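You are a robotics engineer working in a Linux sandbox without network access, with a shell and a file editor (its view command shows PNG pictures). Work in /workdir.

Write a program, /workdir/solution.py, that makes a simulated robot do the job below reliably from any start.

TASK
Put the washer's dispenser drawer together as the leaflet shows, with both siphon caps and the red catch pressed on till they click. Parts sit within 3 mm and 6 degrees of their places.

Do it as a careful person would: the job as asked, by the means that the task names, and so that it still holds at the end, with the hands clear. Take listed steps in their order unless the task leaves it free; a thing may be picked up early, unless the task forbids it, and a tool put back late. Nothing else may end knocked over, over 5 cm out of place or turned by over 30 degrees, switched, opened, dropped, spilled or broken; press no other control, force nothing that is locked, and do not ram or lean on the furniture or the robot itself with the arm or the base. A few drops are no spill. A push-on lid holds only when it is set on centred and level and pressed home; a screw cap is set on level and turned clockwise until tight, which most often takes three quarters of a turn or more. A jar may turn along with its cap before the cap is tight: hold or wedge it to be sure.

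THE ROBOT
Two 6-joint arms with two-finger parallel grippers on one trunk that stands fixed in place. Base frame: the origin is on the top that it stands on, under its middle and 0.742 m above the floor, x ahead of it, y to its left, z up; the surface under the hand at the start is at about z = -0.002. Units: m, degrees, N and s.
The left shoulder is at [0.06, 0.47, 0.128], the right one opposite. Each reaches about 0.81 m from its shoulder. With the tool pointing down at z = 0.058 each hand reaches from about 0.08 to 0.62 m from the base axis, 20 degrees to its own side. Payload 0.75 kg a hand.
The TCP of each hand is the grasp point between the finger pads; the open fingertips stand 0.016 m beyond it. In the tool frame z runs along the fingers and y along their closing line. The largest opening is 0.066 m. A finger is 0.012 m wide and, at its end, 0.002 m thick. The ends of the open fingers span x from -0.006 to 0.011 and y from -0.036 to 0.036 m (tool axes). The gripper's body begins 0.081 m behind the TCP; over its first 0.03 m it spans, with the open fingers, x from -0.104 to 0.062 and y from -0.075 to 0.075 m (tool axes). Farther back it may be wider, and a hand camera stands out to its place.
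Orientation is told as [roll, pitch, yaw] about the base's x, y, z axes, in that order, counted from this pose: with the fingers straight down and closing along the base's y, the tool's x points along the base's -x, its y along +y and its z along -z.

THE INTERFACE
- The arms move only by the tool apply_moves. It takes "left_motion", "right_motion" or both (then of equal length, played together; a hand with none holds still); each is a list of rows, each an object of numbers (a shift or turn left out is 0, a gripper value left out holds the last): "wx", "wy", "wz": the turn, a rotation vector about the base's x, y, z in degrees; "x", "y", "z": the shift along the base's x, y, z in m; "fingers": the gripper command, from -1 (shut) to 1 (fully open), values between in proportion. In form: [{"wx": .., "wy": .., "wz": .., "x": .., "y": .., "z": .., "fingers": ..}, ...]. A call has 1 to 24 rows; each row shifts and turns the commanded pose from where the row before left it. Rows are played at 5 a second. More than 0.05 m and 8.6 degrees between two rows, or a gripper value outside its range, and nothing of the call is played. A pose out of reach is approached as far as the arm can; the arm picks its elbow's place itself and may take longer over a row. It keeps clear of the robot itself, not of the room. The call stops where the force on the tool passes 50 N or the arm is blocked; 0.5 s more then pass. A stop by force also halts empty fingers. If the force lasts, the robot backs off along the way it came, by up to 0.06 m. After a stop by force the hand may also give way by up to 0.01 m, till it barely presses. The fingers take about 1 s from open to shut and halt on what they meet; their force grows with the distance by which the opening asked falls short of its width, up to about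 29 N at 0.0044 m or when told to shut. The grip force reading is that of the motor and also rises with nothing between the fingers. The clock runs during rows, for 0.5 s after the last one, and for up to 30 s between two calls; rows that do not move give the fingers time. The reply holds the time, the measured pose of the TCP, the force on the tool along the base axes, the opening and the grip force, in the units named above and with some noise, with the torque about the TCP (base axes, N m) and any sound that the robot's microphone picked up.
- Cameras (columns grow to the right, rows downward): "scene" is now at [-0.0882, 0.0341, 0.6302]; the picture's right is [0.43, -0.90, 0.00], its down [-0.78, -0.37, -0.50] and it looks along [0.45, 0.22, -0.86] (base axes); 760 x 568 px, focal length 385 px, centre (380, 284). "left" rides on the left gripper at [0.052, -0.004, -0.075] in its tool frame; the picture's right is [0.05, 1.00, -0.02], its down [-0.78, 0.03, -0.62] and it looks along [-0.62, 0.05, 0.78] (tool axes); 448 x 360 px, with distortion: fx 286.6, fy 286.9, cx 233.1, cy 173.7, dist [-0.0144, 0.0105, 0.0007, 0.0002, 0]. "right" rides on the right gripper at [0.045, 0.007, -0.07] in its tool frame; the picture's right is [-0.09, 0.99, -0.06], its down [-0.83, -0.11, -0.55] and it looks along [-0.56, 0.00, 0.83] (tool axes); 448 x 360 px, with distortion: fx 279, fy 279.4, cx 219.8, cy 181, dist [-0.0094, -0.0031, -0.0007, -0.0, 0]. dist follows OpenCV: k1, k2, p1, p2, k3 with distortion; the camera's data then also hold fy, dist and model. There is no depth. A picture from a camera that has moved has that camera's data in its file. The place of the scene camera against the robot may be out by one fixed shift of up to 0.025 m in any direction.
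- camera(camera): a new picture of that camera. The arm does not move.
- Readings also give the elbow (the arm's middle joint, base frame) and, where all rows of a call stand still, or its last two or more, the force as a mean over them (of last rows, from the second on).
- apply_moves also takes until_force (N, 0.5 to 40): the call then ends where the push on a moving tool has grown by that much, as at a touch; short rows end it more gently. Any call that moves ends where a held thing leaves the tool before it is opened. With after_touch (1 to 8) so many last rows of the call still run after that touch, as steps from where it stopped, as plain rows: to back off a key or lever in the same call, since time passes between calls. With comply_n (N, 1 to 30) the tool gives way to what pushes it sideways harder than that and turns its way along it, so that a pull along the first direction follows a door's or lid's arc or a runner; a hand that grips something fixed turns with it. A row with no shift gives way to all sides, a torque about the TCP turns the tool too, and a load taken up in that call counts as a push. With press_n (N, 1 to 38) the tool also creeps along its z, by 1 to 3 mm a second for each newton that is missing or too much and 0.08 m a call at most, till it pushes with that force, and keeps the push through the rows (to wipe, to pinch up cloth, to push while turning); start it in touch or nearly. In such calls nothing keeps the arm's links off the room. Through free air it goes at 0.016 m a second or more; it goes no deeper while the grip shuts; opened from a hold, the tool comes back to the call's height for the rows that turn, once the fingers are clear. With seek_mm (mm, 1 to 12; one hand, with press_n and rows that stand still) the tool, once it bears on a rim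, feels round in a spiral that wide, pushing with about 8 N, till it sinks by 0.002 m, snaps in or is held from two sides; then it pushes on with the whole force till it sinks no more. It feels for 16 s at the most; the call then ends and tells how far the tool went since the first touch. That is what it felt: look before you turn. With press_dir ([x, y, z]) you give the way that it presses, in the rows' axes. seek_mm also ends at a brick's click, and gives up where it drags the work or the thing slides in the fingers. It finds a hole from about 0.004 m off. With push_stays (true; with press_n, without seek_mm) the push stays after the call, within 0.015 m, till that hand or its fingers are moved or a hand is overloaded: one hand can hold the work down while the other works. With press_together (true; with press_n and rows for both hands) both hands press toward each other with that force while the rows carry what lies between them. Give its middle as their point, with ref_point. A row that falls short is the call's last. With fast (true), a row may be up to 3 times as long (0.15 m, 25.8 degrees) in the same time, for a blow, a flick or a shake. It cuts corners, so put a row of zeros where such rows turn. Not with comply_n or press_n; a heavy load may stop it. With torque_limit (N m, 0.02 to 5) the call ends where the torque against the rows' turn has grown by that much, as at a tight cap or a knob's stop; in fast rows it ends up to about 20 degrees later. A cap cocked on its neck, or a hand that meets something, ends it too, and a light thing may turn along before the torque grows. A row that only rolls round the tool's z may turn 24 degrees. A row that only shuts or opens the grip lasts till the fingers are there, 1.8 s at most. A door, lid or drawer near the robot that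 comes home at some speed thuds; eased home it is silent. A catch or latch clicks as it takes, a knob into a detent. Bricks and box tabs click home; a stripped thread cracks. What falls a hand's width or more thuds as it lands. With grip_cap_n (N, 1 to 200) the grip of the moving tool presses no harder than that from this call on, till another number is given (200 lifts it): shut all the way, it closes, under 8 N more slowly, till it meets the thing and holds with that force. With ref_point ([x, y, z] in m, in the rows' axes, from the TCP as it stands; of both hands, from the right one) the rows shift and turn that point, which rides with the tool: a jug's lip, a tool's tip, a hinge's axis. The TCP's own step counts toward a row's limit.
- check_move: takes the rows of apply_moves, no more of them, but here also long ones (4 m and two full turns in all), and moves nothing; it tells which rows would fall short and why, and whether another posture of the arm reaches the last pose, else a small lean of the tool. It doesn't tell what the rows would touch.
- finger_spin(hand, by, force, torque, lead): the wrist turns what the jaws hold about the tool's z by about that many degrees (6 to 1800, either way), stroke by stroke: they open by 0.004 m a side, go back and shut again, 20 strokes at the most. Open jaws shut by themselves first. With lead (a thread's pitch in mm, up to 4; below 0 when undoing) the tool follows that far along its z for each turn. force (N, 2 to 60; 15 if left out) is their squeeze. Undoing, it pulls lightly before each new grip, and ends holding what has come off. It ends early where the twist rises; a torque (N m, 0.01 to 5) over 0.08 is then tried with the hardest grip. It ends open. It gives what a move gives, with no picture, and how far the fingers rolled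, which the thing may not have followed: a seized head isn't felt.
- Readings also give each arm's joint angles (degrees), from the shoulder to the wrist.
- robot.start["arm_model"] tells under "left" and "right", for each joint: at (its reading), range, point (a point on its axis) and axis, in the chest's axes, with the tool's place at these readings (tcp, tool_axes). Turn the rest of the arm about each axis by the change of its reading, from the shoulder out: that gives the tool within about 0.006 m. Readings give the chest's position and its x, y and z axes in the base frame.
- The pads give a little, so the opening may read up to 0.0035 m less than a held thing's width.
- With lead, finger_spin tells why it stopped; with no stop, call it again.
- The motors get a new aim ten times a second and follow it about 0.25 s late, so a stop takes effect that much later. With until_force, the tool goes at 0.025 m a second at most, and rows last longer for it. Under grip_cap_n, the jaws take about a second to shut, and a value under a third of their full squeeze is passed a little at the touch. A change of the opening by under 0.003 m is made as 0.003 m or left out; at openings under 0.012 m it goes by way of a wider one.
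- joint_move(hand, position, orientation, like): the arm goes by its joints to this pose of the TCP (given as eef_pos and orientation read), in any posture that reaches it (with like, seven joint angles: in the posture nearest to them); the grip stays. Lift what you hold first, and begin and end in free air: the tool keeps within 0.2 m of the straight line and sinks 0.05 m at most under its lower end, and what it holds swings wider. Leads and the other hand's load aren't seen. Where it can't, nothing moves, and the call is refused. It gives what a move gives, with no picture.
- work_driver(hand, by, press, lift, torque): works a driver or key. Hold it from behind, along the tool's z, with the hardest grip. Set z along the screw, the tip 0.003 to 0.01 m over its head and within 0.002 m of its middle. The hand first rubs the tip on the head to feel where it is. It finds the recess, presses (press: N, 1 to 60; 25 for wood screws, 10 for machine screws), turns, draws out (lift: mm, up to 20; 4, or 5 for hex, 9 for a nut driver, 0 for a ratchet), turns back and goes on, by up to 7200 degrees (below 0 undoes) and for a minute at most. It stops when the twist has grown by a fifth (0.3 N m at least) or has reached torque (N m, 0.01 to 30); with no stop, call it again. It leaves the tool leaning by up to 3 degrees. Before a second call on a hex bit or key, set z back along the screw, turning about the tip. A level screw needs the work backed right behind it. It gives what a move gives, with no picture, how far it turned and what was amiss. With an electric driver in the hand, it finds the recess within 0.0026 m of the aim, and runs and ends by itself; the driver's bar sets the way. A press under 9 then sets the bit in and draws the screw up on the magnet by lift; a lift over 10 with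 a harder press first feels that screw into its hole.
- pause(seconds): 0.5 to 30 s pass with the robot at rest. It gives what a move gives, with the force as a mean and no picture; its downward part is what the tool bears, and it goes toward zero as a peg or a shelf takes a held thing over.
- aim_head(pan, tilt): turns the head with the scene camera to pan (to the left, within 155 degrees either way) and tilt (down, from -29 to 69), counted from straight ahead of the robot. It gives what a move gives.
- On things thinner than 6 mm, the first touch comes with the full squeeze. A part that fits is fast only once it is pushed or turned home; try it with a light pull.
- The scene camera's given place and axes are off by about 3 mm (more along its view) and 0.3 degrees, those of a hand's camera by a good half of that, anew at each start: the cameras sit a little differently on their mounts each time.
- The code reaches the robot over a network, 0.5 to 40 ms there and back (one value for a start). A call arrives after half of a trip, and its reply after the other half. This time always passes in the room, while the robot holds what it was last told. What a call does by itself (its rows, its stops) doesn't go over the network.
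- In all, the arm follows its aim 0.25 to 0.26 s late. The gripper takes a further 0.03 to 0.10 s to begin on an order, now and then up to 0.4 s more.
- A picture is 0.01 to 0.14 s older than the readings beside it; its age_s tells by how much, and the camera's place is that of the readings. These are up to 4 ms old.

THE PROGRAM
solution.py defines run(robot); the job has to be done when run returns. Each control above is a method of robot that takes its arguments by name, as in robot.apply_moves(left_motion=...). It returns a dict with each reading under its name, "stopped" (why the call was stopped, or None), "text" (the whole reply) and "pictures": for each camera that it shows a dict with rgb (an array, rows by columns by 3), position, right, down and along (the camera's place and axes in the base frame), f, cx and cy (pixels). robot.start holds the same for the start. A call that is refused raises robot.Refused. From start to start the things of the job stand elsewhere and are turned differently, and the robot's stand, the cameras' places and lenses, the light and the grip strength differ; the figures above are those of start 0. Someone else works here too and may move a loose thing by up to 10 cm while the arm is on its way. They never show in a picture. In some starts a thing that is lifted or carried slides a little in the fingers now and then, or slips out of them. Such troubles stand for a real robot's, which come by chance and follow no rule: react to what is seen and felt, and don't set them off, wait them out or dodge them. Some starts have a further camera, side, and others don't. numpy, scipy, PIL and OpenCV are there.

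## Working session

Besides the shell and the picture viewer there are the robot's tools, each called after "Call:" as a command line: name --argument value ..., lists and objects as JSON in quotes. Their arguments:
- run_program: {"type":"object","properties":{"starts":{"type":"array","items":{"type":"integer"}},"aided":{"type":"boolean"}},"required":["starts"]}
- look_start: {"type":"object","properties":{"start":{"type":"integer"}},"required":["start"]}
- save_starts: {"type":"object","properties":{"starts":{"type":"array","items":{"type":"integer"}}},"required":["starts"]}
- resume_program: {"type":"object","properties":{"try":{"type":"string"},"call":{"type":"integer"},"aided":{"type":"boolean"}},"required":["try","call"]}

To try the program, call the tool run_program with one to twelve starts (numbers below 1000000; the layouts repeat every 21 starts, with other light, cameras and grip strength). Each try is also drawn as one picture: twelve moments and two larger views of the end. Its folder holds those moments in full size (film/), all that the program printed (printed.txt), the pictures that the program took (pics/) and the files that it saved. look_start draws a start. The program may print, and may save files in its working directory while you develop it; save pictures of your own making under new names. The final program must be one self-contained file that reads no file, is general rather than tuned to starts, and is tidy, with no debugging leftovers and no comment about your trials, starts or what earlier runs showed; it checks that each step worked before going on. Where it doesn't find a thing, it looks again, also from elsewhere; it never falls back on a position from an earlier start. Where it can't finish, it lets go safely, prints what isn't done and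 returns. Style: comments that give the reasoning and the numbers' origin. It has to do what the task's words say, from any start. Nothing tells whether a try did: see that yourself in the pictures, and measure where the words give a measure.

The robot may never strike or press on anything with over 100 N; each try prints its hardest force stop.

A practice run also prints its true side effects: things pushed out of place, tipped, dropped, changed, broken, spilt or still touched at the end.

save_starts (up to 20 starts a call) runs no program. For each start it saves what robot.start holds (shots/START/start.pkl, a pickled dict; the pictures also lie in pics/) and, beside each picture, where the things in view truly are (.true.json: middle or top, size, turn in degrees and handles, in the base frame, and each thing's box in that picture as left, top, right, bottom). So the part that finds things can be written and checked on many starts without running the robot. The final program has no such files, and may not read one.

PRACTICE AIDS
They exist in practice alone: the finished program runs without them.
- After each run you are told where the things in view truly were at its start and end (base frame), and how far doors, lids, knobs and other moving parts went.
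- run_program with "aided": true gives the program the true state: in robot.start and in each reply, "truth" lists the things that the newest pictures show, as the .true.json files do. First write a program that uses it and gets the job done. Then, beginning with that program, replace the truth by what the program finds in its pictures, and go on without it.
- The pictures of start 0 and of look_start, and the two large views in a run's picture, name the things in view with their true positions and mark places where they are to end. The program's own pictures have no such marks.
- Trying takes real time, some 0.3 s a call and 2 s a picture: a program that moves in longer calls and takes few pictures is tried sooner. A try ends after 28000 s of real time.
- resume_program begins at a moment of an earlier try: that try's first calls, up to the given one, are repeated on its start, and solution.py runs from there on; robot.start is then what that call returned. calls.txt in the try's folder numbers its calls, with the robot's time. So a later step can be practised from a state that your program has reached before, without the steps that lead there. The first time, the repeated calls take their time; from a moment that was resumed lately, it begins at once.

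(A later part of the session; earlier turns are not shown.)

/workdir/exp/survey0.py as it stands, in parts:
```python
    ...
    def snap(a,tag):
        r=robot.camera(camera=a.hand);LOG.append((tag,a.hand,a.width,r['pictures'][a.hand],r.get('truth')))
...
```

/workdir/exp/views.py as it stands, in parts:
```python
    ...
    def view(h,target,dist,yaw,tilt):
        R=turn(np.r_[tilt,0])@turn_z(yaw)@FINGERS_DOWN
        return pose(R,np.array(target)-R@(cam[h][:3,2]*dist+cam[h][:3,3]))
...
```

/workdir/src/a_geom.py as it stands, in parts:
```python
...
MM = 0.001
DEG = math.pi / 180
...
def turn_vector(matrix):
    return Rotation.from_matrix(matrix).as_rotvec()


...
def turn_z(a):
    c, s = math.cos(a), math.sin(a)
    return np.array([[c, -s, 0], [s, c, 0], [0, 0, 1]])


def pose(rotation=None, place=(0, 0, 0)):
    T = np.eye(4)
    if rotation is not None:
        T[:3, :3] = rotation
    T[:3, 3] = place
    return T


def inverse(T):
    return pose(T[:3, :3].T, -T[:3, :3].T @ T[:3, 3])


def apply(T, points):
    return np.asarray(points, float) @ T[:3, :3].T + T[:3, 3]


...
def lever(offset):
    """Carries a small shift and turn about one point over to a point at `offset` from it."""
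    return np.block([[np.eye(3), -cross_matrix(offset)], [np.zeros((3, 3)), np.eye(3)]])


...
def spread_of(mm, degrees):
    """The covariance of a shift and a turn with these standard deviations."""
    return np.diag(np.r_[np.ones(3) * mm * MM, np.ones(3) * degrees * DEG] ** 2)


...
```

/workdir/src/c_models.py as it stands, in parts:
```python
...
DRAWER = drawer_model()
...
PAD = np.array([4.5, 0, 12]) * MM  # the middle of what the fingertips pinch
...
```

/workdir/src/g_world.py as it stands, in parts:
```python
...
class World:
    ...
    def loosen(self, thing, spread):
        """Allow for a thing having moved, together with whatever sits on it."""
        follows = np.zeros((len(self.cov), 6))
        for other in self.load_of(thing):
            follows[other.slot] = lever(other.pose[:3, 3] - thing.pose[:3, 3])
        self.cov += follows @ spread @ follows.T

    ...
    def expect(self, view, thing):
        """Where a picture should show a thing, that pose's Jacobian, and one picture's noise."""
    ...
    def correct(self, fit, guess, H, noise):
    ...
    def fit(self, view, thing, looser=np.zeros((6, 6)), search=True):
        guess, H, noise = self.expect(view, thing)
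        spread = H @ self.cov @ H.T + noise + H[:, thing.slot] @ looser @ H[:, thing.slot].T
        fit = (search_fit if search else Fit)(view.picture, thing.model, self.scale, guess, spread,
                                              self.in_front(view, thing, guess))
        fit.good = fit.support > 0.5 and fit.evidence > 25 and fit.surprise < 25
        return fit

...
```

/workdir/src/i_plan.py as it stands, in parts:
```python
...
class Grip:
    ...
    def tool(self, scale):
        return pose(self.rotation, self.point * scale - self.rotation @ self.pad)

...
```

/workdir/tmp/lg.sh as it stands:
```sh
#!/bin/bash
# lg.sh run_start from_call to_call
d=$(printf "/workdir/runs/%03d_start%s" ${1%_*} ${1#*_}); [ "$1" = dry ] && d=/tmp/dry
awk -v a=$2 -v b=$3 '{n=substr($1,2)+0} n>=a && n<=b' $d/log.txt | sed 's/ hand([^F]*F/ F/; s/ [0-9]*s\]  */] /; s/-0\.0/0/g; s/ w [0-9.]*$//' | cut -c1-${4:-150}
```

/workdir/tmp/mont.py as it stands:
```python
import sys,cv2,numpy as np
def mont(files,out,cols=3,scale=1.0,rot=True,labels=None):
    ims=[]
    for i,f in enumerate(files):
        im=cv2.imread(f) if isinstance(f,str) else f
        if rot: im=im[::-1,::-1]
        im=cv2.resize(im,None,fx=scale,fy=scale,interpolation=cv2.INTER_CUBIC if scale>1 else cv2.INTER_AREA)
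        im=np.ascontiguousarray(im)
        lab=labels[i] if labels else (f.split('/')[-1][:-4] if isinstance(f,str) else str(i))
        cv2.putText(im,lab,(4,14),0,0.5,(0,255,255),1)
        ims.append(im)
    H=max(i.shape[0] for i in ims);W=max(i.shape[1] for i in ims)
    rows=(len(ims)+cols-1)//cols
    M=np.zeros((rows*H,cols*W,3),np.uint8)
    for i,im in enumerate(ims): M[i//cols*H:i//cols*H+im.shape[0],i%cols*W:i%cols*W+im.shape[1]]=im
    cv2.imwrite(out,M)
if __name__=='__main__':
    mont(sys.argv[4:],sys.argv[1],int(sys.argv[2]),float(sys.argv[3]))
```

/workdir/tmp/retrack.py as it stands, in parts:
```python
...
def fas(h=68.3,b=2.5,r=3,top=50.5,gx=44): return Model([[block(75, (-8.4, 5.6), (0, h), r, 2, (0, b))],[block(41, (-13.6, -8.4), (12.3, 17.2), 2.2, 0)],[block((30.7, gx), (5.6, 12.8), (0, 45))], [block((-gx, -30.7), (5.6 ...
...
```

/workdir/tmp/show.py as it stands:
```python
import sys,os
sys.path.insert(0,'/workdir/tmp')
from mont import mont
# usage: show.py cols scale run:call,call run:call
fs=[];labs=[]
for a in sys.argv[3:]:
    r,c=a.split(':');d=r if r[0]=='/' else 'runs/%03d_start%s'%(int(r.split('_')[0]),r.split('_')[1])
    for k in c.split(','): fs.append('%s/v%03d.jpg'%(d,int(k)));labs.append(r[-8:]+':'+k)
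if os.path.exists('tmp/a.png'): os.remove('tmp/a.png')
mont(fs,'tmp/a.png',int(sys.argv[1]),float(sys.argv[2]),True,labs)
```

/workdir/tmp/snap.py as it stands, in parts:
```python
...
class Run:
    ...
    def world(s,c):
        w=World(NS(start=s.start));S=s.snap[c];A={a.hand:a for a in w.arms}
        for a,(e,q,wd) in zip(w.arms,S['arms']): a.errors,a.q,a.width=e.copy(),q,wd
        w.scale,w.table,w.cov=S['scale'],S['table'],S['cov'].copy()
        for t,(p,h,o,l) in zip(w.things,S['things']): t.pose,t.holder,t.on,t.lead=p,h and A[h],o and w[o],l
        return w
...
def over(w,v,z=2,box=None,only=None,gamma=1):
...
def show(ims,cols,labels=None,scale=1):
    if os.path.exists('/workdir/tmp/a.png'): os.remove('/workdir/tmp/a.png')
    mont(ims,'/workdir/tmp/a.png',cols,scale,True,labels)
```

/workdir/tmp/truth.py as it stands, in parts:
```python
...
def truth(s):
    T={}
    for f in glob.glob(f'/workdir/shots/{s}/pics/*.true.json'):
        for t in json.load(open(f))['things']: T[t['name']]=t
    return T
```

Call:
run_program --starts '[2,13,7]' --aided true

```text
start 2: the program ran to its end; ended at 224 s after 206 calls; force stops 0; side effects: dd front is still touched; picture: runs/014_start2/film.png
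truly, at the start (base frame, m): dispenser drawer middle [0.139, 0.144, 0.021], turned 164.0 degrees; softener insert middle [0.322, -0.007, 0.016], turned -166.0 degrees; bleach insert middle [0.188, 0.323, 0.016], turned 106.0 degrees; liquid gate middle [0.328, 0.369, 0.025], turned 29.0 degrees; fascia panel middle [0.208, -0.021, 0.028], turned -122.0 degrees; softener siphon cap middle [0.309, 0.204, 0.004], turned -117.0 degrees; bleach siphon cap middle [0.3, 0.12, 0.004], turned -23.0 degrees; release catch middle [0.333, 0.428, 0.002], turned 174.0 degrees; slotted block middle [0.329, 0.35, 0.003], turned -154.0 degrees; dispenser drawer leaflet middle [0.56, 0.205, 0.122], turned -85.0 degrees
truly, at the end (base frame, m): dispenser drawer middle [0.165, 0.09, 0.021], turned 155.0 degrees; softener insert middle [0.322, -0.007, 0.016], turned -166.0 degrees; bleach insert middle [0.188, 0.323, 0.016], turned 106.0 degrees; fascia panel middle [0.187, 0.2, 0.11], turned 157.0 degrees; softener siphon cap middle [0.309, 0.204, 0.004], turned -117.0 degrees; bleach siphon cap middle [0.3, 0.12, 0.004], turned -23.0 degrees; release catch middle [0.333, 0.428, 0.002], turned 174.0 degrees; slotted block middle [0.329, 0.35, 0.003], turned -154.0 degrees; dispenser drawer leaflet middle [0.56, 0.205, 0.122], turned -85.0 degrees
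['c45', 'c32', 'c32', 'c32', 'c43', 's-4', 's-4']
snaps 0 thuds 0
VERDICT ['liquid gate(-1.3 -345.2 2.0)54 tilt 0', 'release catch(-43.4 -452.8 -33.0)19 tilt 90', 'bleach insert(43.6 -251.4 -4.0)41 tilt 0', 'softener insert(-217.3 63.1 -4.0)39 tilt 0', 'bleach siphon cap(-143.7 -114.7 -28.5)0 tilt 86', 'softener siphon cap(-116.3 -122.7 -28.5)0 tilt 86', 'fascia panel(26.5 -8.8 79.3)2 tilt 2']

start 13: the program ran to its end; ended at 228 s after 201 calls; force stops 0; side effects: dd front is still touched; picture: runs/014_start13/film.png
truly, at the start (base frame, m): dispenser drawer middle [0.138, 0.118, 0.022], turned -164.0 degrees; softener insert middle [0.285, -0.009, 0.016], turned 173.0 degrees; bleach insert middle [0.262, 0.411, 0.016], turned -161.0 degrees; liquid gate middle [0.22, 0.314, 0.026], turned -28.0 degrees; fascia panel middle [0.372, -0.027, 0.028], turned 84.0 degrees; softener siphon cap middle [0.27, 0.143, 0.004], turned -70.0 degrees; bleach siphon cap middle [0.198, 0.424, 0.004], turned -88.0 degrees; slotted block middle [0.22, 0.314, 0.003], turned 152.0 degrees; dispenser drawer leaflet middle [0.52, 0.182, 0.118], turned -93.0 degrees
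truly, at the end (base frame, m): dispenser drawer middle [0.14, 0.111, 0.022], turned -165.0 degrees; softener insert middle [0.285, -0.009, 0.016], turned 173.0 degrees; bleach insert middle [0.262, 0.411, 0.016], turned -161.0 degrees; liquid gate middle [0.22, 0.314, 0.026], turned -28.0 degrees; fascia panel middle [0.113, 0.212, 0.109], turned -165.0 degrees; bleach siphon cap middle [0.198, 0.424, 0.004], turned -88.0 degrees; slotted block middle [0.22, 0.314, 0.003], turned 152.0 degrees; dispenser drawer leaflet middle [0.52, 0.182, 0.118], turned -93.0 degrees
['c33', 'c34', 'c48', 'c33', 'c49', 's-1', 's16']
snaps 0 thuds 0
VERDICT ['liquid gate(-100.5 -199.6 1.9)-43 tilt 0', 'release catch(4.2 49.4 -34.4)-29 tilt 90', 'bleach insert(-230.5 -289.6 -5.0)4 tilt 0', 'softener insert(-144.0 196.2 -5.0)-22 tilt 0', 'bleach siphon cap(-172.0 -318.7 -29.8)0 tilt 86', 'softener siphon cap(-168.9 45.5 -29.8)0 tilt 86', 'fascia panel(-0.1 -1.4 77.0)0 tilt 2']

start 7: the program ran to its end; ended at 191 s after 183 calls; force stops 0; side effects: dd front is still touched; picture: runs/014_start7/film.png
truly, at the start (base frame, m): dispenser drawer middle [0.189, 0.167, 0.019], turned -100.0 degrees; softener insert middle [0.258, -0.004, 0.014], turned -61.0 degrees; bleach insert middle [0.245, 0.363, 0.014], turned 3.0 degrees; liquid gate middle [0.374, -0.067, 0.023], turned 82.0 degrees; fascia panel middle [0.388, 0.08, 0.026], turned -9.0 degrees; softener siphon cap middle [0.449, 0.368, 0.001], turned -3.0 degrees; bleach siphon cap middle [0.42, 0.24, 0.001], turned 124.0 degrees; release catch middle [0.116, 0.053, -0.001], turned 20.0 degrees; slotted block middle [0.374, -0.067, 0.0], turned -98.0 degrees; dispenser drawer leaflet middle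 [0.647, 0.118, 0.118], turned -88.0 degrees; descaler sachets box middle [0.611, 0.653, 0.073], turned -105.0 degrees
truly, at the end (base frame, m): dispenser drawer middle [0.211, 0.179, 0.019], turned -104.0 degrees; softener insert middle [0.258, -0.004, 0.014], turned -61.0 degrees; bleach insert middle [0.245, 0.363, 0.014], turned 3.0 degrees; liquid gate middle [0.374, -0.067, 0.023], turned 82.0 degrees; fascia panel middle [0.108, 0.202, 0.111], turned -104.0 degrees; bleach siphon cap middle [0.42, 0.24, 0.001], turned 124.0 degrees; release catch middle [0.116, 0.053, -0.001], turned 20.0 degrees; slotted block middle [0.374, -0.067, 0.0], turned -98.0 degrees
['c58', 'c54', 'c43', 'c32', 'c32', 's41', 's40']
snaps 0 thuds 0
VERDICT ['liquid gate(228.7 193.4 1.9)6 tilt 0', 'release catch(110.1 -139.6 -34.5)-56 tilt 90', 'bleach insert(-221.9 -43.0 -4.0)17 tilt 0', 'softener insert(131.1 132.7 -4.0)43 tilt 0', 'bleach siphon cap(-144.8 156.5 -29.9)0 tilt 86', 'softener siphon cap(-276.1 228.0 -29.9)0 tilt 86', 'fascia panel(2.6 -2.1 82.0)0 tilt 4']
```

```bash
cd /workdir && grep -n TRIAL runs/014_start{2,13,7}/log.txt | awk -F'[][]' '{print $2}' | tr '\n' ' '; echo; tmp/lg.sh 14_2 45 90 | sed 's/drawer//' | grep -v "^\[[0-9]*\] in hand" | tail -45 | cut -c1-130; grep -h TEXT runs/014_start*/log.txt | cut -c1-330
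```

```text
50 83s 68 100s 90 119s 112 138s 134 157s 152 174s 163 195s 53 93s 75 112s 97 131s 111 143s 133 162s 147 174s 158 208s 51 86s 59 93s 67 100s 85 117s 107 136s 129 156s 140 172s 
[49] LOWER fascia to (163.8 241.2 -2.3) mouth 53.2
[50] (0.3 0.3 78.0)(0.1 -0.1 0.1) F (2.3 -5.5 0.0)
[50] TRIAL c 0 0
[51] look l fascia 0.89/312/0  0.86/624/2 bI 0.92/492/3 
[52] (1.8 -0.8 64.5)(0 -0.3 0.1) F (-0.2 -0.5 3.2)
[53] look l fascia 0.89/311/0  0.90/572/1 bI 0.93/532/2 
[54] (2.5 -1.6 54.4)(0.2 0.1 0.1) F (0.5 -0.9 2.2)
[55] TRUE (2.5, -2.5, 56, 0) (2.0 -1.0 55.3) yaw -1.0 tilt 1  [0.139, 0.144, 0.021] 164.0 0
[56] (3.7 -4.3 47.3)(-0.1 -0.2 0.0) F (0.1 -0.2 2.4)
[57] TRUE (2.5, -2.5, 50, 0) (2.8 -3.8 48.3) yaw -1.0 tilt 1  [0.139, 0.144, 0.021] 164.0 0
[58] (2.1 1.3 50.1)(0 0.2 0.2) F (-1.6 4.0 -3.6)
[59] TRUE (2.5, 1.5, 50, 0) (3.2 1.0 51.3) yaw 0.0 tilt 1  [0.138, 0.143, 0.021] 163.0 0
[60] (2.9 2.0 44.7)(-0.2 7.0 0.0) F (1.3 -4.9 0.9)
[61] TRUE (2.5, 2.2, 45.5, 7) (7.6 0.3 45.3) yaw 0.0 tilt 8  [0.138, 0.142, 0.021] 163.0 0
[62] (-3.5 3.3 45.5)(-0.1 7.0 0.0) F (-1.2 4.4 -2.7)
[63] TRUE (-2, 2.6, 45.5, 7) (5.2 0.1 46.3) yaw 1.0 tilt 8  [0.139, 0.14, 0.021] 162.0 0
[64] (-7.8 5.9 45.0)(0.9 0.9 -0.1) F (-2.0 4.6 6.9)
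[65] TRUE (-3, 3, 41, 0) (1.4 -1.1 46.3) yaw 1.0 tilt 2  [0.142, 0.136, 0.021] 162.0 0
[66] (-8.7 7.1 44.7)(1.0 1.2 -0.2) F (1.0 1.1 13.9)
[67] TRUE (-3, 3, 38, 0) (1.4 -1.1 45.3) yaw 1.0 tilt 3  [0.143, 0.135, 0.021] 162.0 0
[68] (-9.1 7.3 79.3)(0.9 1.2 0.2) F (-0.3 0.3 -4.3)
[68] TRIAL c 1.5 1
[69] look l fascia 0.89/316/0  0.81/752/6 bI 0.92/472/1 
[70] (-2.4 -0.4 65.1)(-0.2 0 0.4) F (-0.2 0.0 3.0)
[71] look l fascia 0.88/315/0  0.80/645/1 bI 0.92/493/0 
[72] (3.8 -0.4 54.3)(0.0 0.1 0.1) F (2.4 -6.4 0.2)
[73] TRUE (2.5, -2.5, 56, 0) (4.3 -0.2 55.3) yaw 0.0 tilt 2  [0.143, 0.134, 0.021] 162.0 0
[74] (5.5 -2.6 49.6)(-0.3 -0.1 0.0) F (0.3 -2.3 2.5)
[75] TRUE (2.5, -2.5, 50, 0) (4.9 -2.1 50.3) yaw 0.0 tilt 1  [0.143, 0.134, 0.021] 162.0 0
[76] (4.0 2.1 50.8)(0.0 0 0) F (-1.5 4.8 -1.1)
[77] TRUE (2.5, 1.5, 50, 0) (4.0 0.8 51.3) yaw 0.0 tilt 2  [0.142, 0.132, 0.021] 162.0 0
[78] (4.1 2.2 44.2)(-0.2 6.9 -0.3) F (1.2 -4.1 -0.1)
[79] TRUE (2.5, 2.2, 45.5, 7) (8.1 1.0 45.3) yaw 0.0 tilt 9  [0.142, 0.132, 0.021] 162.0 0
[80] (-0.4 4.2 46.1)(0 7.0 -0.4) F (-2.0 6.2 -3.9)
[81] TRUE (-2, 2.6, 45.5, 7) (5.7 0.8 46.3) yaw 0.0 tilt 9  [0.142, 0.13, 0.021] 161.0 0
[82] (-1.6 3.4 40.7)(-0.1 -0.1 -0.3) F (-2.7 5.4 -3.1)
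[83] TRUE (-3, 3, 41, 0) (0.7 0.2 41.3) yaw 1.0 tilt 2  [0.143, 0.13, 0.021] 161.0 0
[84] (-1.6 3.4 37.5)(0 0.1 -0.4) F (0.2 -1.2 2.5)
[85] TRUE (-3, 3, 38, 0) (0.3 1.1 38.3) yaw 0.0 tilt 2  [0.143, 0.131, 0.021] 161.0 0
[86] (-1.4 3.8 34.3)(0.1 0.1 0.1) F (-0.1 -1.1 2.2)
[87] TRUE (-3, 3, 35, 0) (1.6 0.5 35.3) yaw 1.0 tilt 2  [0.143, 0.13, 0.021] 161.0 0
[88] (-1.9 4.7 31.5)(0.1 0.1 -0.5) F (-0.6 -0.9 3.2)
[89] TRUE (-3, 3, 32, 0) (0.3 1.1 32.3) yaw 0.0 tilt 2  [0.143, 0.13, 0.021] 161.0 0
[90] (-2.2 3.4 77.7)(0.1 0.2 -0.8) F (0.2 0.0 -5.7)
[90] TRIAL c -1.5 -1
[156 205s]   TEXT None ['the left tool went since the first touch: [-0.0007, 0.0014, -0.0025]']
[167 225s]   TEXT stopped in row 6 (left hand): it sank and bears again, or is held from two sides; the commanded pose is now the measured one ['the left tool went since the first touch: [-0.0068, 0.0001, -0.0304]', 'stopped in row 6 (left hand): it sank and bears again, or is held from two sides; the commanded pose is now the m
[161 191s]   TEXT stopped in row 6 (left hand): it sank and bears again, or is held from two sides; the commanded pose is now the measured one ['the left tool went since the first touch: [-0.0031, 0.0037, -0.0514]', 'stopped in row 6 (left hand): it sank and bears again, or is held from two sides; the commanded pose is now the m
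[172 220s]   TEXT stopped in row 6 (left hand): it sank and bears again, or is held from two sides; the commanded pose is now the measured one ['the left tool went since the first touch: [-0.0023, 0.0034, -0.0476]', 'stopped in row 6 (left hand): it sank and bears again, or is held from two sides; the commanded pose is now the m
[138 170s]   TEXT stopped in row 6 (left hand): it sank and bears again, or is held from two sides; the commanded pose is now the measured one ['the left tool went since the first touch: [-0.0045, -0.0005, -0.0086]', 'stopped in row 6 (left hand): it sank and bears again, or is held from two sides; the commanded pose is now the 
[149 188s]   TEXT stopped in row 6 (left hand): it sank and bears again, or is held from two sides; the commanded pose is now the measured one ['the left tool went since the first touch: [0.0018, -0.0062, -0.0088]', 'stopped in row 6 (left hand): it sank and bears again, or is held from two sides; the commanded pose is now the m
```

```bash
cd /workdir && f() { tmp/lg.sh $@ | sed 's/drawer//' | grep -v "TEXT" | cut -c1-110; }; f 14_2 152 175; f 14_13 147 174 | grep -E "TRUE|TRIAL"; f 14_7 51 66;  f 14_7 129 152
```

```text
[152] (-8.4 9.4 77.2)(1.1 1.4 0.0) F (0.6 -0.9 -5.6)
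[152] TRIAL s 1.5 0
[153] look l fascia 0.90/309/1  0.60/575/8 bI 0.90/432/0 block 0.78/62/1 
[154] (0 -0.3 63.6)(0.1 0.1 0.0) F (0.4 -1.0 2.0)
[155] look l fascia 0.90/307/0  0.59/443/5 bI 0.90/374/0 block 0.78/71/1 
[156] (1.7 -2.5 55.5)(0.2 0.2 -0.1) F (-0.1 -0.6 1.7)
[157] (1.5 -2.9 49.2)(0.0 0.1 -0.1) F (0.7 -0.9 1.6)
[158] (2.0 1.8 50.2)(0.1 0.2 0) F (-2.5 4.7 -2.9)
[159] (1.1 2.7 47.4)(0.0 0.1 -0.1) F (-0.5 1.0 1.5)
[160] TRUE pre (-0.9 -6.0 49.3) yaw -1.0 tilt 3  [0.152, 0.113, 0.021] 159.0 0
[161] TROUBLE stopped in row 6 (left hand): it sank and bears again, or is held from two sides; the commanded 
[162] TRUE seek (5.5 -8.9 -2.7) yaw -1.0 tilt 1  [0.153, 0.11, 0.021] 159.0 0
[163] (6.9 1.7 76.4)(0.8 -0.7 0.1) F (0.9 -0.3 -5.8)
[163] TRIAL s -1.5 0
[164] look l fascia 0.85/296/3  0.81/656/6 bI 0.90/432/0 block 0.80/60/0 
[165] (2.4 -0.3 60.5)(-0.4 -0.6 -0.1) F (0.2 0.6 2.1)
[166] look l fascia 0.86/305/0  0.83/562/0 bI 0.91/396/0 block 0.79/56/1 
[167] (-0.6 -3.4 54.8)(-0.2 -0.2 -0.1) F (1.2 -3.8 1.1)
[168] (-0.5 -3.7 47.6)(-0.4 -0.2 0.0) F (1.1 -0.9 2.3)
[169] (0 0.6 49.0)(-0.1 -0.1 0.2) F (-1.6 3.5 -1.3)
[170] (-0.2 1.9 46.1)(-0.2 -0.3 -0.1) F (-0.3 1.9 0.9)
[171] TRUE pre (-2.5 0.9 48.3) yaw -1.0 tilt 2  [0.152, 0.108, 0.021] 159.0 0
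[172] TROUBLE stopped in row 6 (left hand): it sank and bears again, or is held from two sides; the commanded 
[173] TRUE seek (26.5 -8.6 -1.7) yaw 2.0 tilt 2  [0.165, 0.09, 0.021] 155.0 0
[174] (2.7 4.4 77.0)(1.4 -1.7 -1.7) F (0.1 0.0 -5.1)
[174] END liquid gate (-1.3 -345.2 2.0) 54 0
[174] END release catch (-43.4 -452.8 -33.0) 19 90
[174] END bleach insert (43.6 -251.4 -4.0) 41 0
[174] END softener insert (-217.3 63.1 -4.0) 39 0
[174] END bleach siphon cap (-143.7 -114.7 -28.5) 0 86
[174] END softener siphon cap (-116.3 -122.7 -28.5) 0 86
[174] END fascia panel (26.5 -8.8 79.3) 2 2
[174] END cpu 16
[147] TRIAL s 1.5 0
[155] TRUE pre (0.5 0.7 46.0) yaw 0.0 tilt 1  [0.145, 0.11, 0.022] -165.0 0
[157] TRUE seek (1.0 0 -1.0) yaw 1.0 tilt 1  [0.143, 0.109, 0.022] -166.0 0
[158] TRIAL s -1.5 0
[166] TRUE pre (-1.9 0.7 46.0) yaw 0.0 tilt 0  [0.144, 0.111, 0.022] -166.0 0
[168] TRUE seek (-0.5 0.9 14.0) yaw 0.0 tilt 2  [0.14, 0.111, 0.022] -165.0 0
[51] (-1.1 0.1 79.9)(0.0 0.2 -0.2) F (0.2 -1.0 3.0)
[51] TRIAL c 0 0
[52] look l fascia 0.91/420/2  0.85/1043/2 sI 0.81/133/1 
[53] (0.4 0.4 66.7)(0.1 0.1 -0.3) F (0.7 -6.5 0.4)
[54] look l fascia 0.94/425/0  0.86/960/4 sI 0.84/109/1 
[55] (2.3 -2.8 58.2)(0.1 0.4 -0.1) F (-0.1 0.2 4.9)
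[56] TRUE (2.5, -2.5, 56, 0) (3.5 -2.6 48.0) yaw 0.0 tilt 1  [0.189, 0.167, 0.019] -100.0 0
[57] (5.6 -2.3 57.7)(0.3 -0.8 0.1) F (-0.3 -0.2 20.0)
[58] TRUE (2.5, -2.5, 50, 0) (3.5 -2.6 48.0) yaw 0.0 tilt 2  [0.189, 0.165, 0.019] -100.0 0
[59] (5.0 -3.5 79.5)(0.3 -0.9 0.0) F (0.5 0.5 -5.0)
[59] TRIAL c 1.5 1
[60] look l fascia 0.91/404/16  0.85/952/1 sI 0.82/170/1 
[61] (-1.1 -0.2 65.1)(0.1 0.1 0.3) F (-0.2 -5.8 0.5)
[62] look l fascia 0.89/398/1  0.83/905/1 sI 0.83/151/1 
[63] (5.2 -1.4 56.7)(0.2 -0.4 -0.1) F (-0.2 5.0 -3.3)
[64] TRUE (2.5, -2.5, 56, 0) (6.2 -1.1 52.0) yaw 0.0 tilt 3  [0.189, 0.165, 0.019] -100.0 0
[65] (4.9 -1.4 53.5)(0.2 -0.2 0.1) F (-0.5 -2.5 10.9)
[66] TRUE (2.5, -2.5, 50, 0) (5.3 -1.3 49.0) yaw 1.0 tilt 2  [0.189, 0.165, 0.019] -100.0 0
[129] (-5.7 3.5 79.0)(0.1 0.1 -0.4) F (-0.2 -0.4 -4.7)
[129] TRIAL s 1.5 0
[130] look l fascia 0.88/397/1  0.84/1079/10 sI 0.85/135/0 
[131] (0.3 0.7 65.7)(0 0.2 0.1) F (0.1 -6.2 2.3)
[132] look l fascia 0.86/426/0  0.84/1067/0 sI 0.85/118/0 
[133] (1.4 -1.9 58.1)(0 -0.1 0) F (0.2 -0.8 3.0)
[134] (1.3 -2.5 50.8)(-0.1 0.2 0.0) F (-0.7 -1.0 3.4)
[135] (2.9 1.0 52.7)(0.1 -0.1 -0.1) F (-1.9 4.5 -2.1)
[136] (2.5 1.5 49.5)(0.0 0 -0.1) F (-1.3 -3.0 10.0)
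[137] TRUE pre (1.1 1.1 52.0) yaw -1.0 tilt 4  [0.203, 0.179, 0.019] -103.0 0
[138] TROUBLE stopped in row 6 (left hand): it sank and bears again, or is held from two sides; the commanded 
[139] TRUE seek (4.5 -1.6 44.0) yaw 1.0 tilt 7  [0.202, 0.181, 0.019] -104.0 0
[140] (3.1 -3.2 78.7)(0.1 0 0.1) F (0.3 -1.0 -5.1)
[140] TRIAL s -1.5 0
[141] look l fascia 0.86/307/3  0.85/1013/1 sI 0.84/146/0 
[142] (-1.0 -1.1 63.7)(-0.2 0.4 0) F (1.6 -5.4 1.0)
[143] look l fascia 0.87/321/0  0.85/971/0 sI 0.84/155/0 
[144] (-2.9 -2.1 57.5)(-0.2 0.4 0.0) F (0.1 -5.1 0.5)
[145] (-2.1 -2.7 50.7)(-0.1 0.1 0.1) F (0.8 -2.1 2.9)
[146] (-1.7 0.7 51.1)(-0.2 0.0 0.0) F (-1.9 4.5 -3.0)
[147] (-0.6 2.2 48.8)(0.1 0 0) F (-0.6 0.2 9.7)
[148] TRUE pre (-3.0 -0.4 52.0) yaw -1.0 tilt 5  [0.205, 0.181, 0.019] -104.0 0
[149] TROUBLE stopped in row 6 (left hand): it sank and bears again, or is held from two sides; the commanded 
[150] TRUE seek (3.6 -1.8 43.0) yaw 0.0 tilt 4  [0.211, 0.179, 0.019] -104.0 0
[151] (3.4 4.8 78.7)(0.0 0.5 0.2) F (-0.4 -0.5 -5.1)
[151] END liquid gate (228.7 193.4 1.9) 6 0
[151] END release catch (110.1 -139.6 -34.5) -56 90
[151] END bleach insert (-221.9 -43.0 -4.0) 17 0
[151] END softener insert (131.1 132.7 -4.0) 43 0
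[151] END bleach siphon cap (-144.8 156.5 -29.9) 0 86
[151] END softener siphon cap (-276.1 228.0 -29.9) 0 86
[151] END fascia panel (2.6 -2.1 82.0) 0 4
[151] END cpu 13
```

```bash
cd /workdir/tmp && export OMP_NUM_THREADS=1 OPENBLAS_NUM_THREADS=1; cat > inhand.py <<'E'
from retrack import *
def single(R,c,model=None,blend=True):
    w=R.world(c);th=w['fascia']
    if model: th.model=model
    v=R.view(w,c);ab=lever(th.pose[:3,3]-PAD);w.loosen(th,ab@spread_of((2,.2,5),(.3,4,.3))@ab.T)
    if not blend: w.in_front=lambda *a:[]
    for it in range(2):
        f=w.fit(v,th,search=False)
        if it==0: cov=w.cov.copy()
        w.correct(f,*w.expect(v,th))
        if it==0: w.cov=cov
    return w,th,v,f
def sweep(RS,n=8,verbose=False,**k):
  out=[]
  for R in RS:
    C=[c for c in sorted(x for x in R.snap if x!='chk') if R.snap[c]['things'][1][1] and 'fascia panel' in R.truth(c) and 'dispenser drawer' in R.truth(c)]
    rows=[]
    for c in C[1::max(1,len(C)//n)]:
        w,th,v,f=single(R,c,**k);T=R.truth(c);A,B=T['fascia panel'],T['dispenser drawer'];D=w['drawer'].pose
        E=inverse(D)@th.holder.tool()@th.pose;m=np.array([0,-.4,34.5])*MM*w.scale;e=apply(E,m)/MM
        t=((np.array(A['centre'])-B['centre'])@turn_z(B['yaw']*DEG)+DRAWER.shape.middle*w.scale)/MM
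        if abs(t[0])>15: continue
        ext=(np.ptp(A['foot_top_z'])-A['size'][2])/.145/DEG;side=np.sign(th.pose[0,0])
        rows.append([c,(e-t)[0]*side,(e-t)[1],(e-t)[2],turn_vector(E[:3,:3])[1]/DEG*side,ext,f.support])
    rows=np.array(rows);out.append(rows)
    if verbose: print(R.name,'x',rows[:,1].round(1),'z',rows[:,3].round(1),'\n   pitch',rows[:,4].round(1),'true',rows[:,5].round(1))
  a=np.vstack(out);print('x %.2f+-%.2f z %.2f+-%.2f pitch mean %.2f  |p|-true %.2f+-%.2f sup %.3f'%(a[:,1].mean(),a[:,1].std(),a[:,3].mean(),a[:,3].std(),a[:,4].mean(),(abs(a[:,4])-a[:,5]).mean(),(abs(a[:,4])-a[:,5]).std(),a[:,6].mean()))
RS=[Run(r) for r in '12_0 12_7 13_2 13_3 13_8 13_13 13_17 13_19 14_7'.split()]
if __name__=='__main__':
    np.set_printoptions(linewidth=200,suppress=True)
    sweep(RS,7,True,model=fas(h=69,b=2))
E
python inhand.py
```

```text
12_0 x [-0.8  0.7  1.5  0.6  0.9  1.9  0.7] z [ 1.4  0.2  0.2 -0.2 -0.7 -0.2 -0.5] 
   pitch [-7.7 -0.6 -0.8 -0.3 -0.6 -0.1 -0.1] true [6.7 0.  0.4 0.8 0.4 0.8 0.8]
12_7 x [  0.8 -11.3 -12.  -11.5 -12.1  -8.2] z [ 2.5 -5.6 -6.3 -7.2 -5.5 -4.7] 
   pitch [-1.3 -0.6 -0.1  1.4 -0.4  0.5] true [0.8 1.2 0.8 0.4 0.8 0.8]
13_2 x [-2.9 -4.4 -3.3 -2.2 -2.  -2.8 -3.8] z [-0.3 -1.5 -2.  -2.1 -1.8 -2.6 -2.1] 
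   pitch [-0.2  0.9  1.1  0.6  0.6  0.9  1. ] true [ 0.4  0.4  0.4  0.4  0.8  0.4 -0. ]
13_3 x [-10.3  -0.2  -2.1  -0.5  -3.4   0.6] z [-12.1   1.8   3.6   1.6   4.6   2.6] 
   pitch [ 7.3 -0.5 -1.6 -1.9 -3.6 -1. ] true [2.8 1.2 0.  2.  0.4 1.6]
13_8 x [-0.3  0.1  0.7  1.6  0.8  0.5  1.6] z [2.  1.1 1.2 0.9 1.4 0.2 0.9] 
   pitch [-1.6 -1.1 -0.4 -1.2 -1.1 -0.2 -0.9] true [ 0.8  0.4  0.8  0.8 -0.   1.2  0. ]
13_13 x [ 0.3 -3.2 -3.7 -3.6 -4.  -3.2 -3.8 -3.1] z [ 0.6 -1.4 -2.4 -2.  -2.1 -2.6 -3.4 -2.5] 
   pitch [-5.1  0.6  1.2 -0.2  1.2  1.   1.   1.7] true [5.5 0.4 0.4 2.  0.4 1.2 1.6 0. ]
13_17 x [-0.   2.2  2.2 -0.4 -2.4 -2.3] z [ 1.6  4.5  4.4  0.3 -0.7  0.7] 
   pitch [-1.6 -2.8 -2.2  0.5 -0.5  0.5] true [0.4 0.4 0.8 0.4 1.2 0.4]
13_19 x [-1.6 -4.3 -2.4 -3.5 -3.2 -2.7] z [ 0.1 -3.3 -1.4 -2.7 -2.4 -2.4] 
   pitch [-1.1  1.2  0.6  0.1  1.9  1.1] true [1.6 0.8 0.  1.2 0.  0.4]
14_7 x [-10.3 -12.7 -12.4  -1.7  -2.5   2.1   1.5] z [-7.3 -7.  -7.  -7.6 -5.9 -7.6 -4.6] 
   pitch [ 0.7  0.9  1.8 -3.4 -1.1 -3.3 -4.3] true [1.6 0.4 1.6 5.1 3.2 5.5 7.9]
x -2.66+-4.09 z -1.56+-3.43 pitch mean -0.39  |p|-true 0.17+-1.25 sup 0.881
```

```bash
cd /workdir/tmp && export OMP_NUM_THREADS=1 OPENBLAS_NUM_THREADS=1; cat > t1.py <<'E'
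from inhand import *
ims=[];L=[]
for r,c in (('12_7',434),('13_13',479)):
    R=Run(r);w=R.world(c);v=R.view(w,c);ims.append(over(w,v,3,'fascia',['fascia']));L.append(r)
    w,th,v,f=single(R,c,fas(h=69,b=2));ims.append(over(w,v,3,'fascia',['fascia']));L.append('loose')
show(ims,4,L)
E
python t1.py
```

```text
(no output)
```

View /workdir/tmp/a.png

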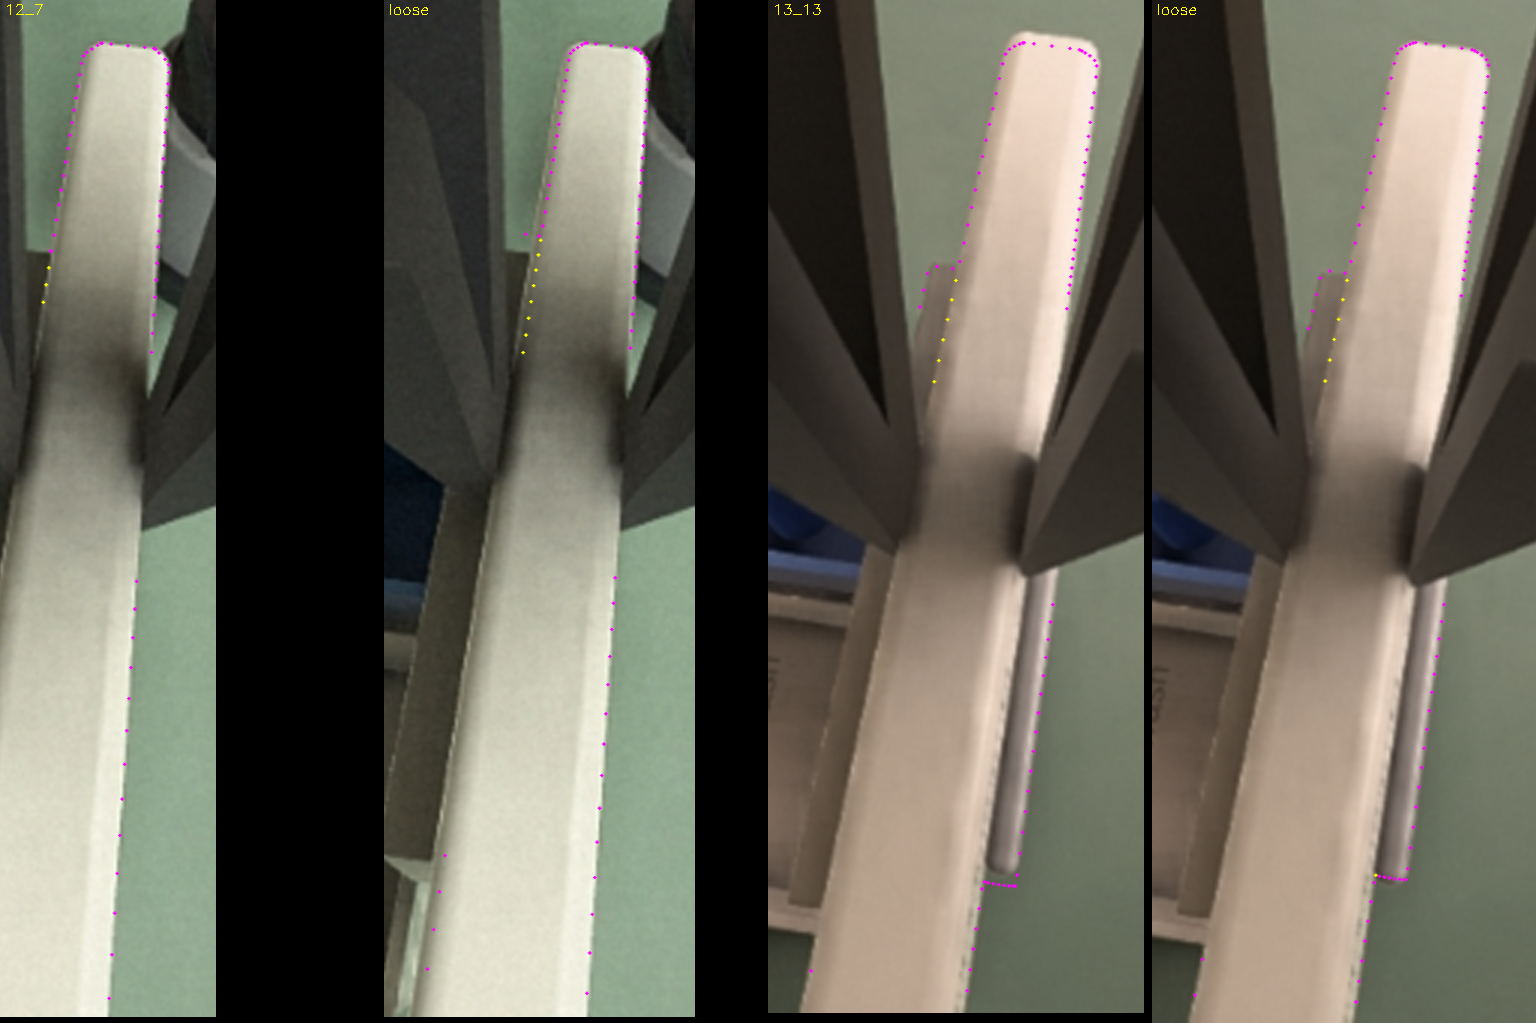

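```bash
cd /workdir && tmp/lg.sh 13_19 436 602 | grep look | sed 's/look l//; s/sC.*//' | cut -c1-100; python tmp/show.py 2 0.8 13_19:572 14_2:155
```

```text
[436]  fascia 0.93/292/1 sI 0.91/222/0 bI 0.96/86/1 
[440]  fascia 0.92/293/1 sI 0.91/200/0 bI 0.95/197/0 
[442]  fascia 0.93/293/0 sI 0.91/205/0 bI 0.94/126/0 
[458]  fascia 0.93/290/1 sI 0.91/222/0 bI 0.97/87/0 
[461]  fascia 0.91/288/2 drawer 0.53/146/4 sI 0.90/202/6 bI 0.93/198/3 
[463]  fascia 0.92/289/1 drawer 0.51/126/6 sI 0.90/202/3 bI 0.95/144/2 
[482]  fascia 0.91/285/1 sI 0.93/217/1 bI 0.97/90/1 
[486]  fascia 0.91/287/1 drawer 0.52/144/4 sI 0.90/195/6 bI 0.92/214/2 
[488]  fascia 0.93/292/0 sI 0.92/197/0 bI 0.93/131/0 
[509]  fascia 0.92/289/0 sI 0.92/212/1 bI 0.97/90/0 
[512]  fascia 0.89/281/3 drawer 0.50/139/6 sI 0.90/190/6 bI 0.93/188/2 
[514]  fascia 0.91/285/0 sI 0.92/201/1 bI 0.94/132/0 
[534]  fascia 0.90/281/1 sI 0.92/219/0 bI 0.97/87/0 
[537]  fascia 0.87/277/1 sI 0.91/202/0 bI 0.95/182/0 
[539]  fascia 0.89/280/0 drawer 0.59/146/7 sI 0.89/205/1 bI 0.94/142/1 
[551]  fascia 0.90/284/0 sI 0.93/218/0 bI 0.96/91/0 
[554]  fascia 0.89/285/1 drawer 0.51/164/9 sI 0.89/193/12 bI 0.92/176/7 
[556]  fascia 0.90/291/0 drawer 0.51/126/6 sI 0.90/204/1 bI 0.92/113/2 
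[572]  fascia 0.90/290/0 sI 0.92/211/0 bI 0.97/90/0 
[576]  fascia 0.87/280/1 drawer 0.52/155/4 sI 0.89/191/4 bI 0.91/164/2 
[578]  fascia 0.90/289/0 drawer 0.57/142/2 sI 0.91/209/2 bI 0.93/131/2 
[598]  fascia 0.89/292/0 sI 0.90/214/0 bI 0.97/85/0 
[600]  fascia 0.90/306/0 sI 0.90/208/0 bI 0.98/82/0 
```

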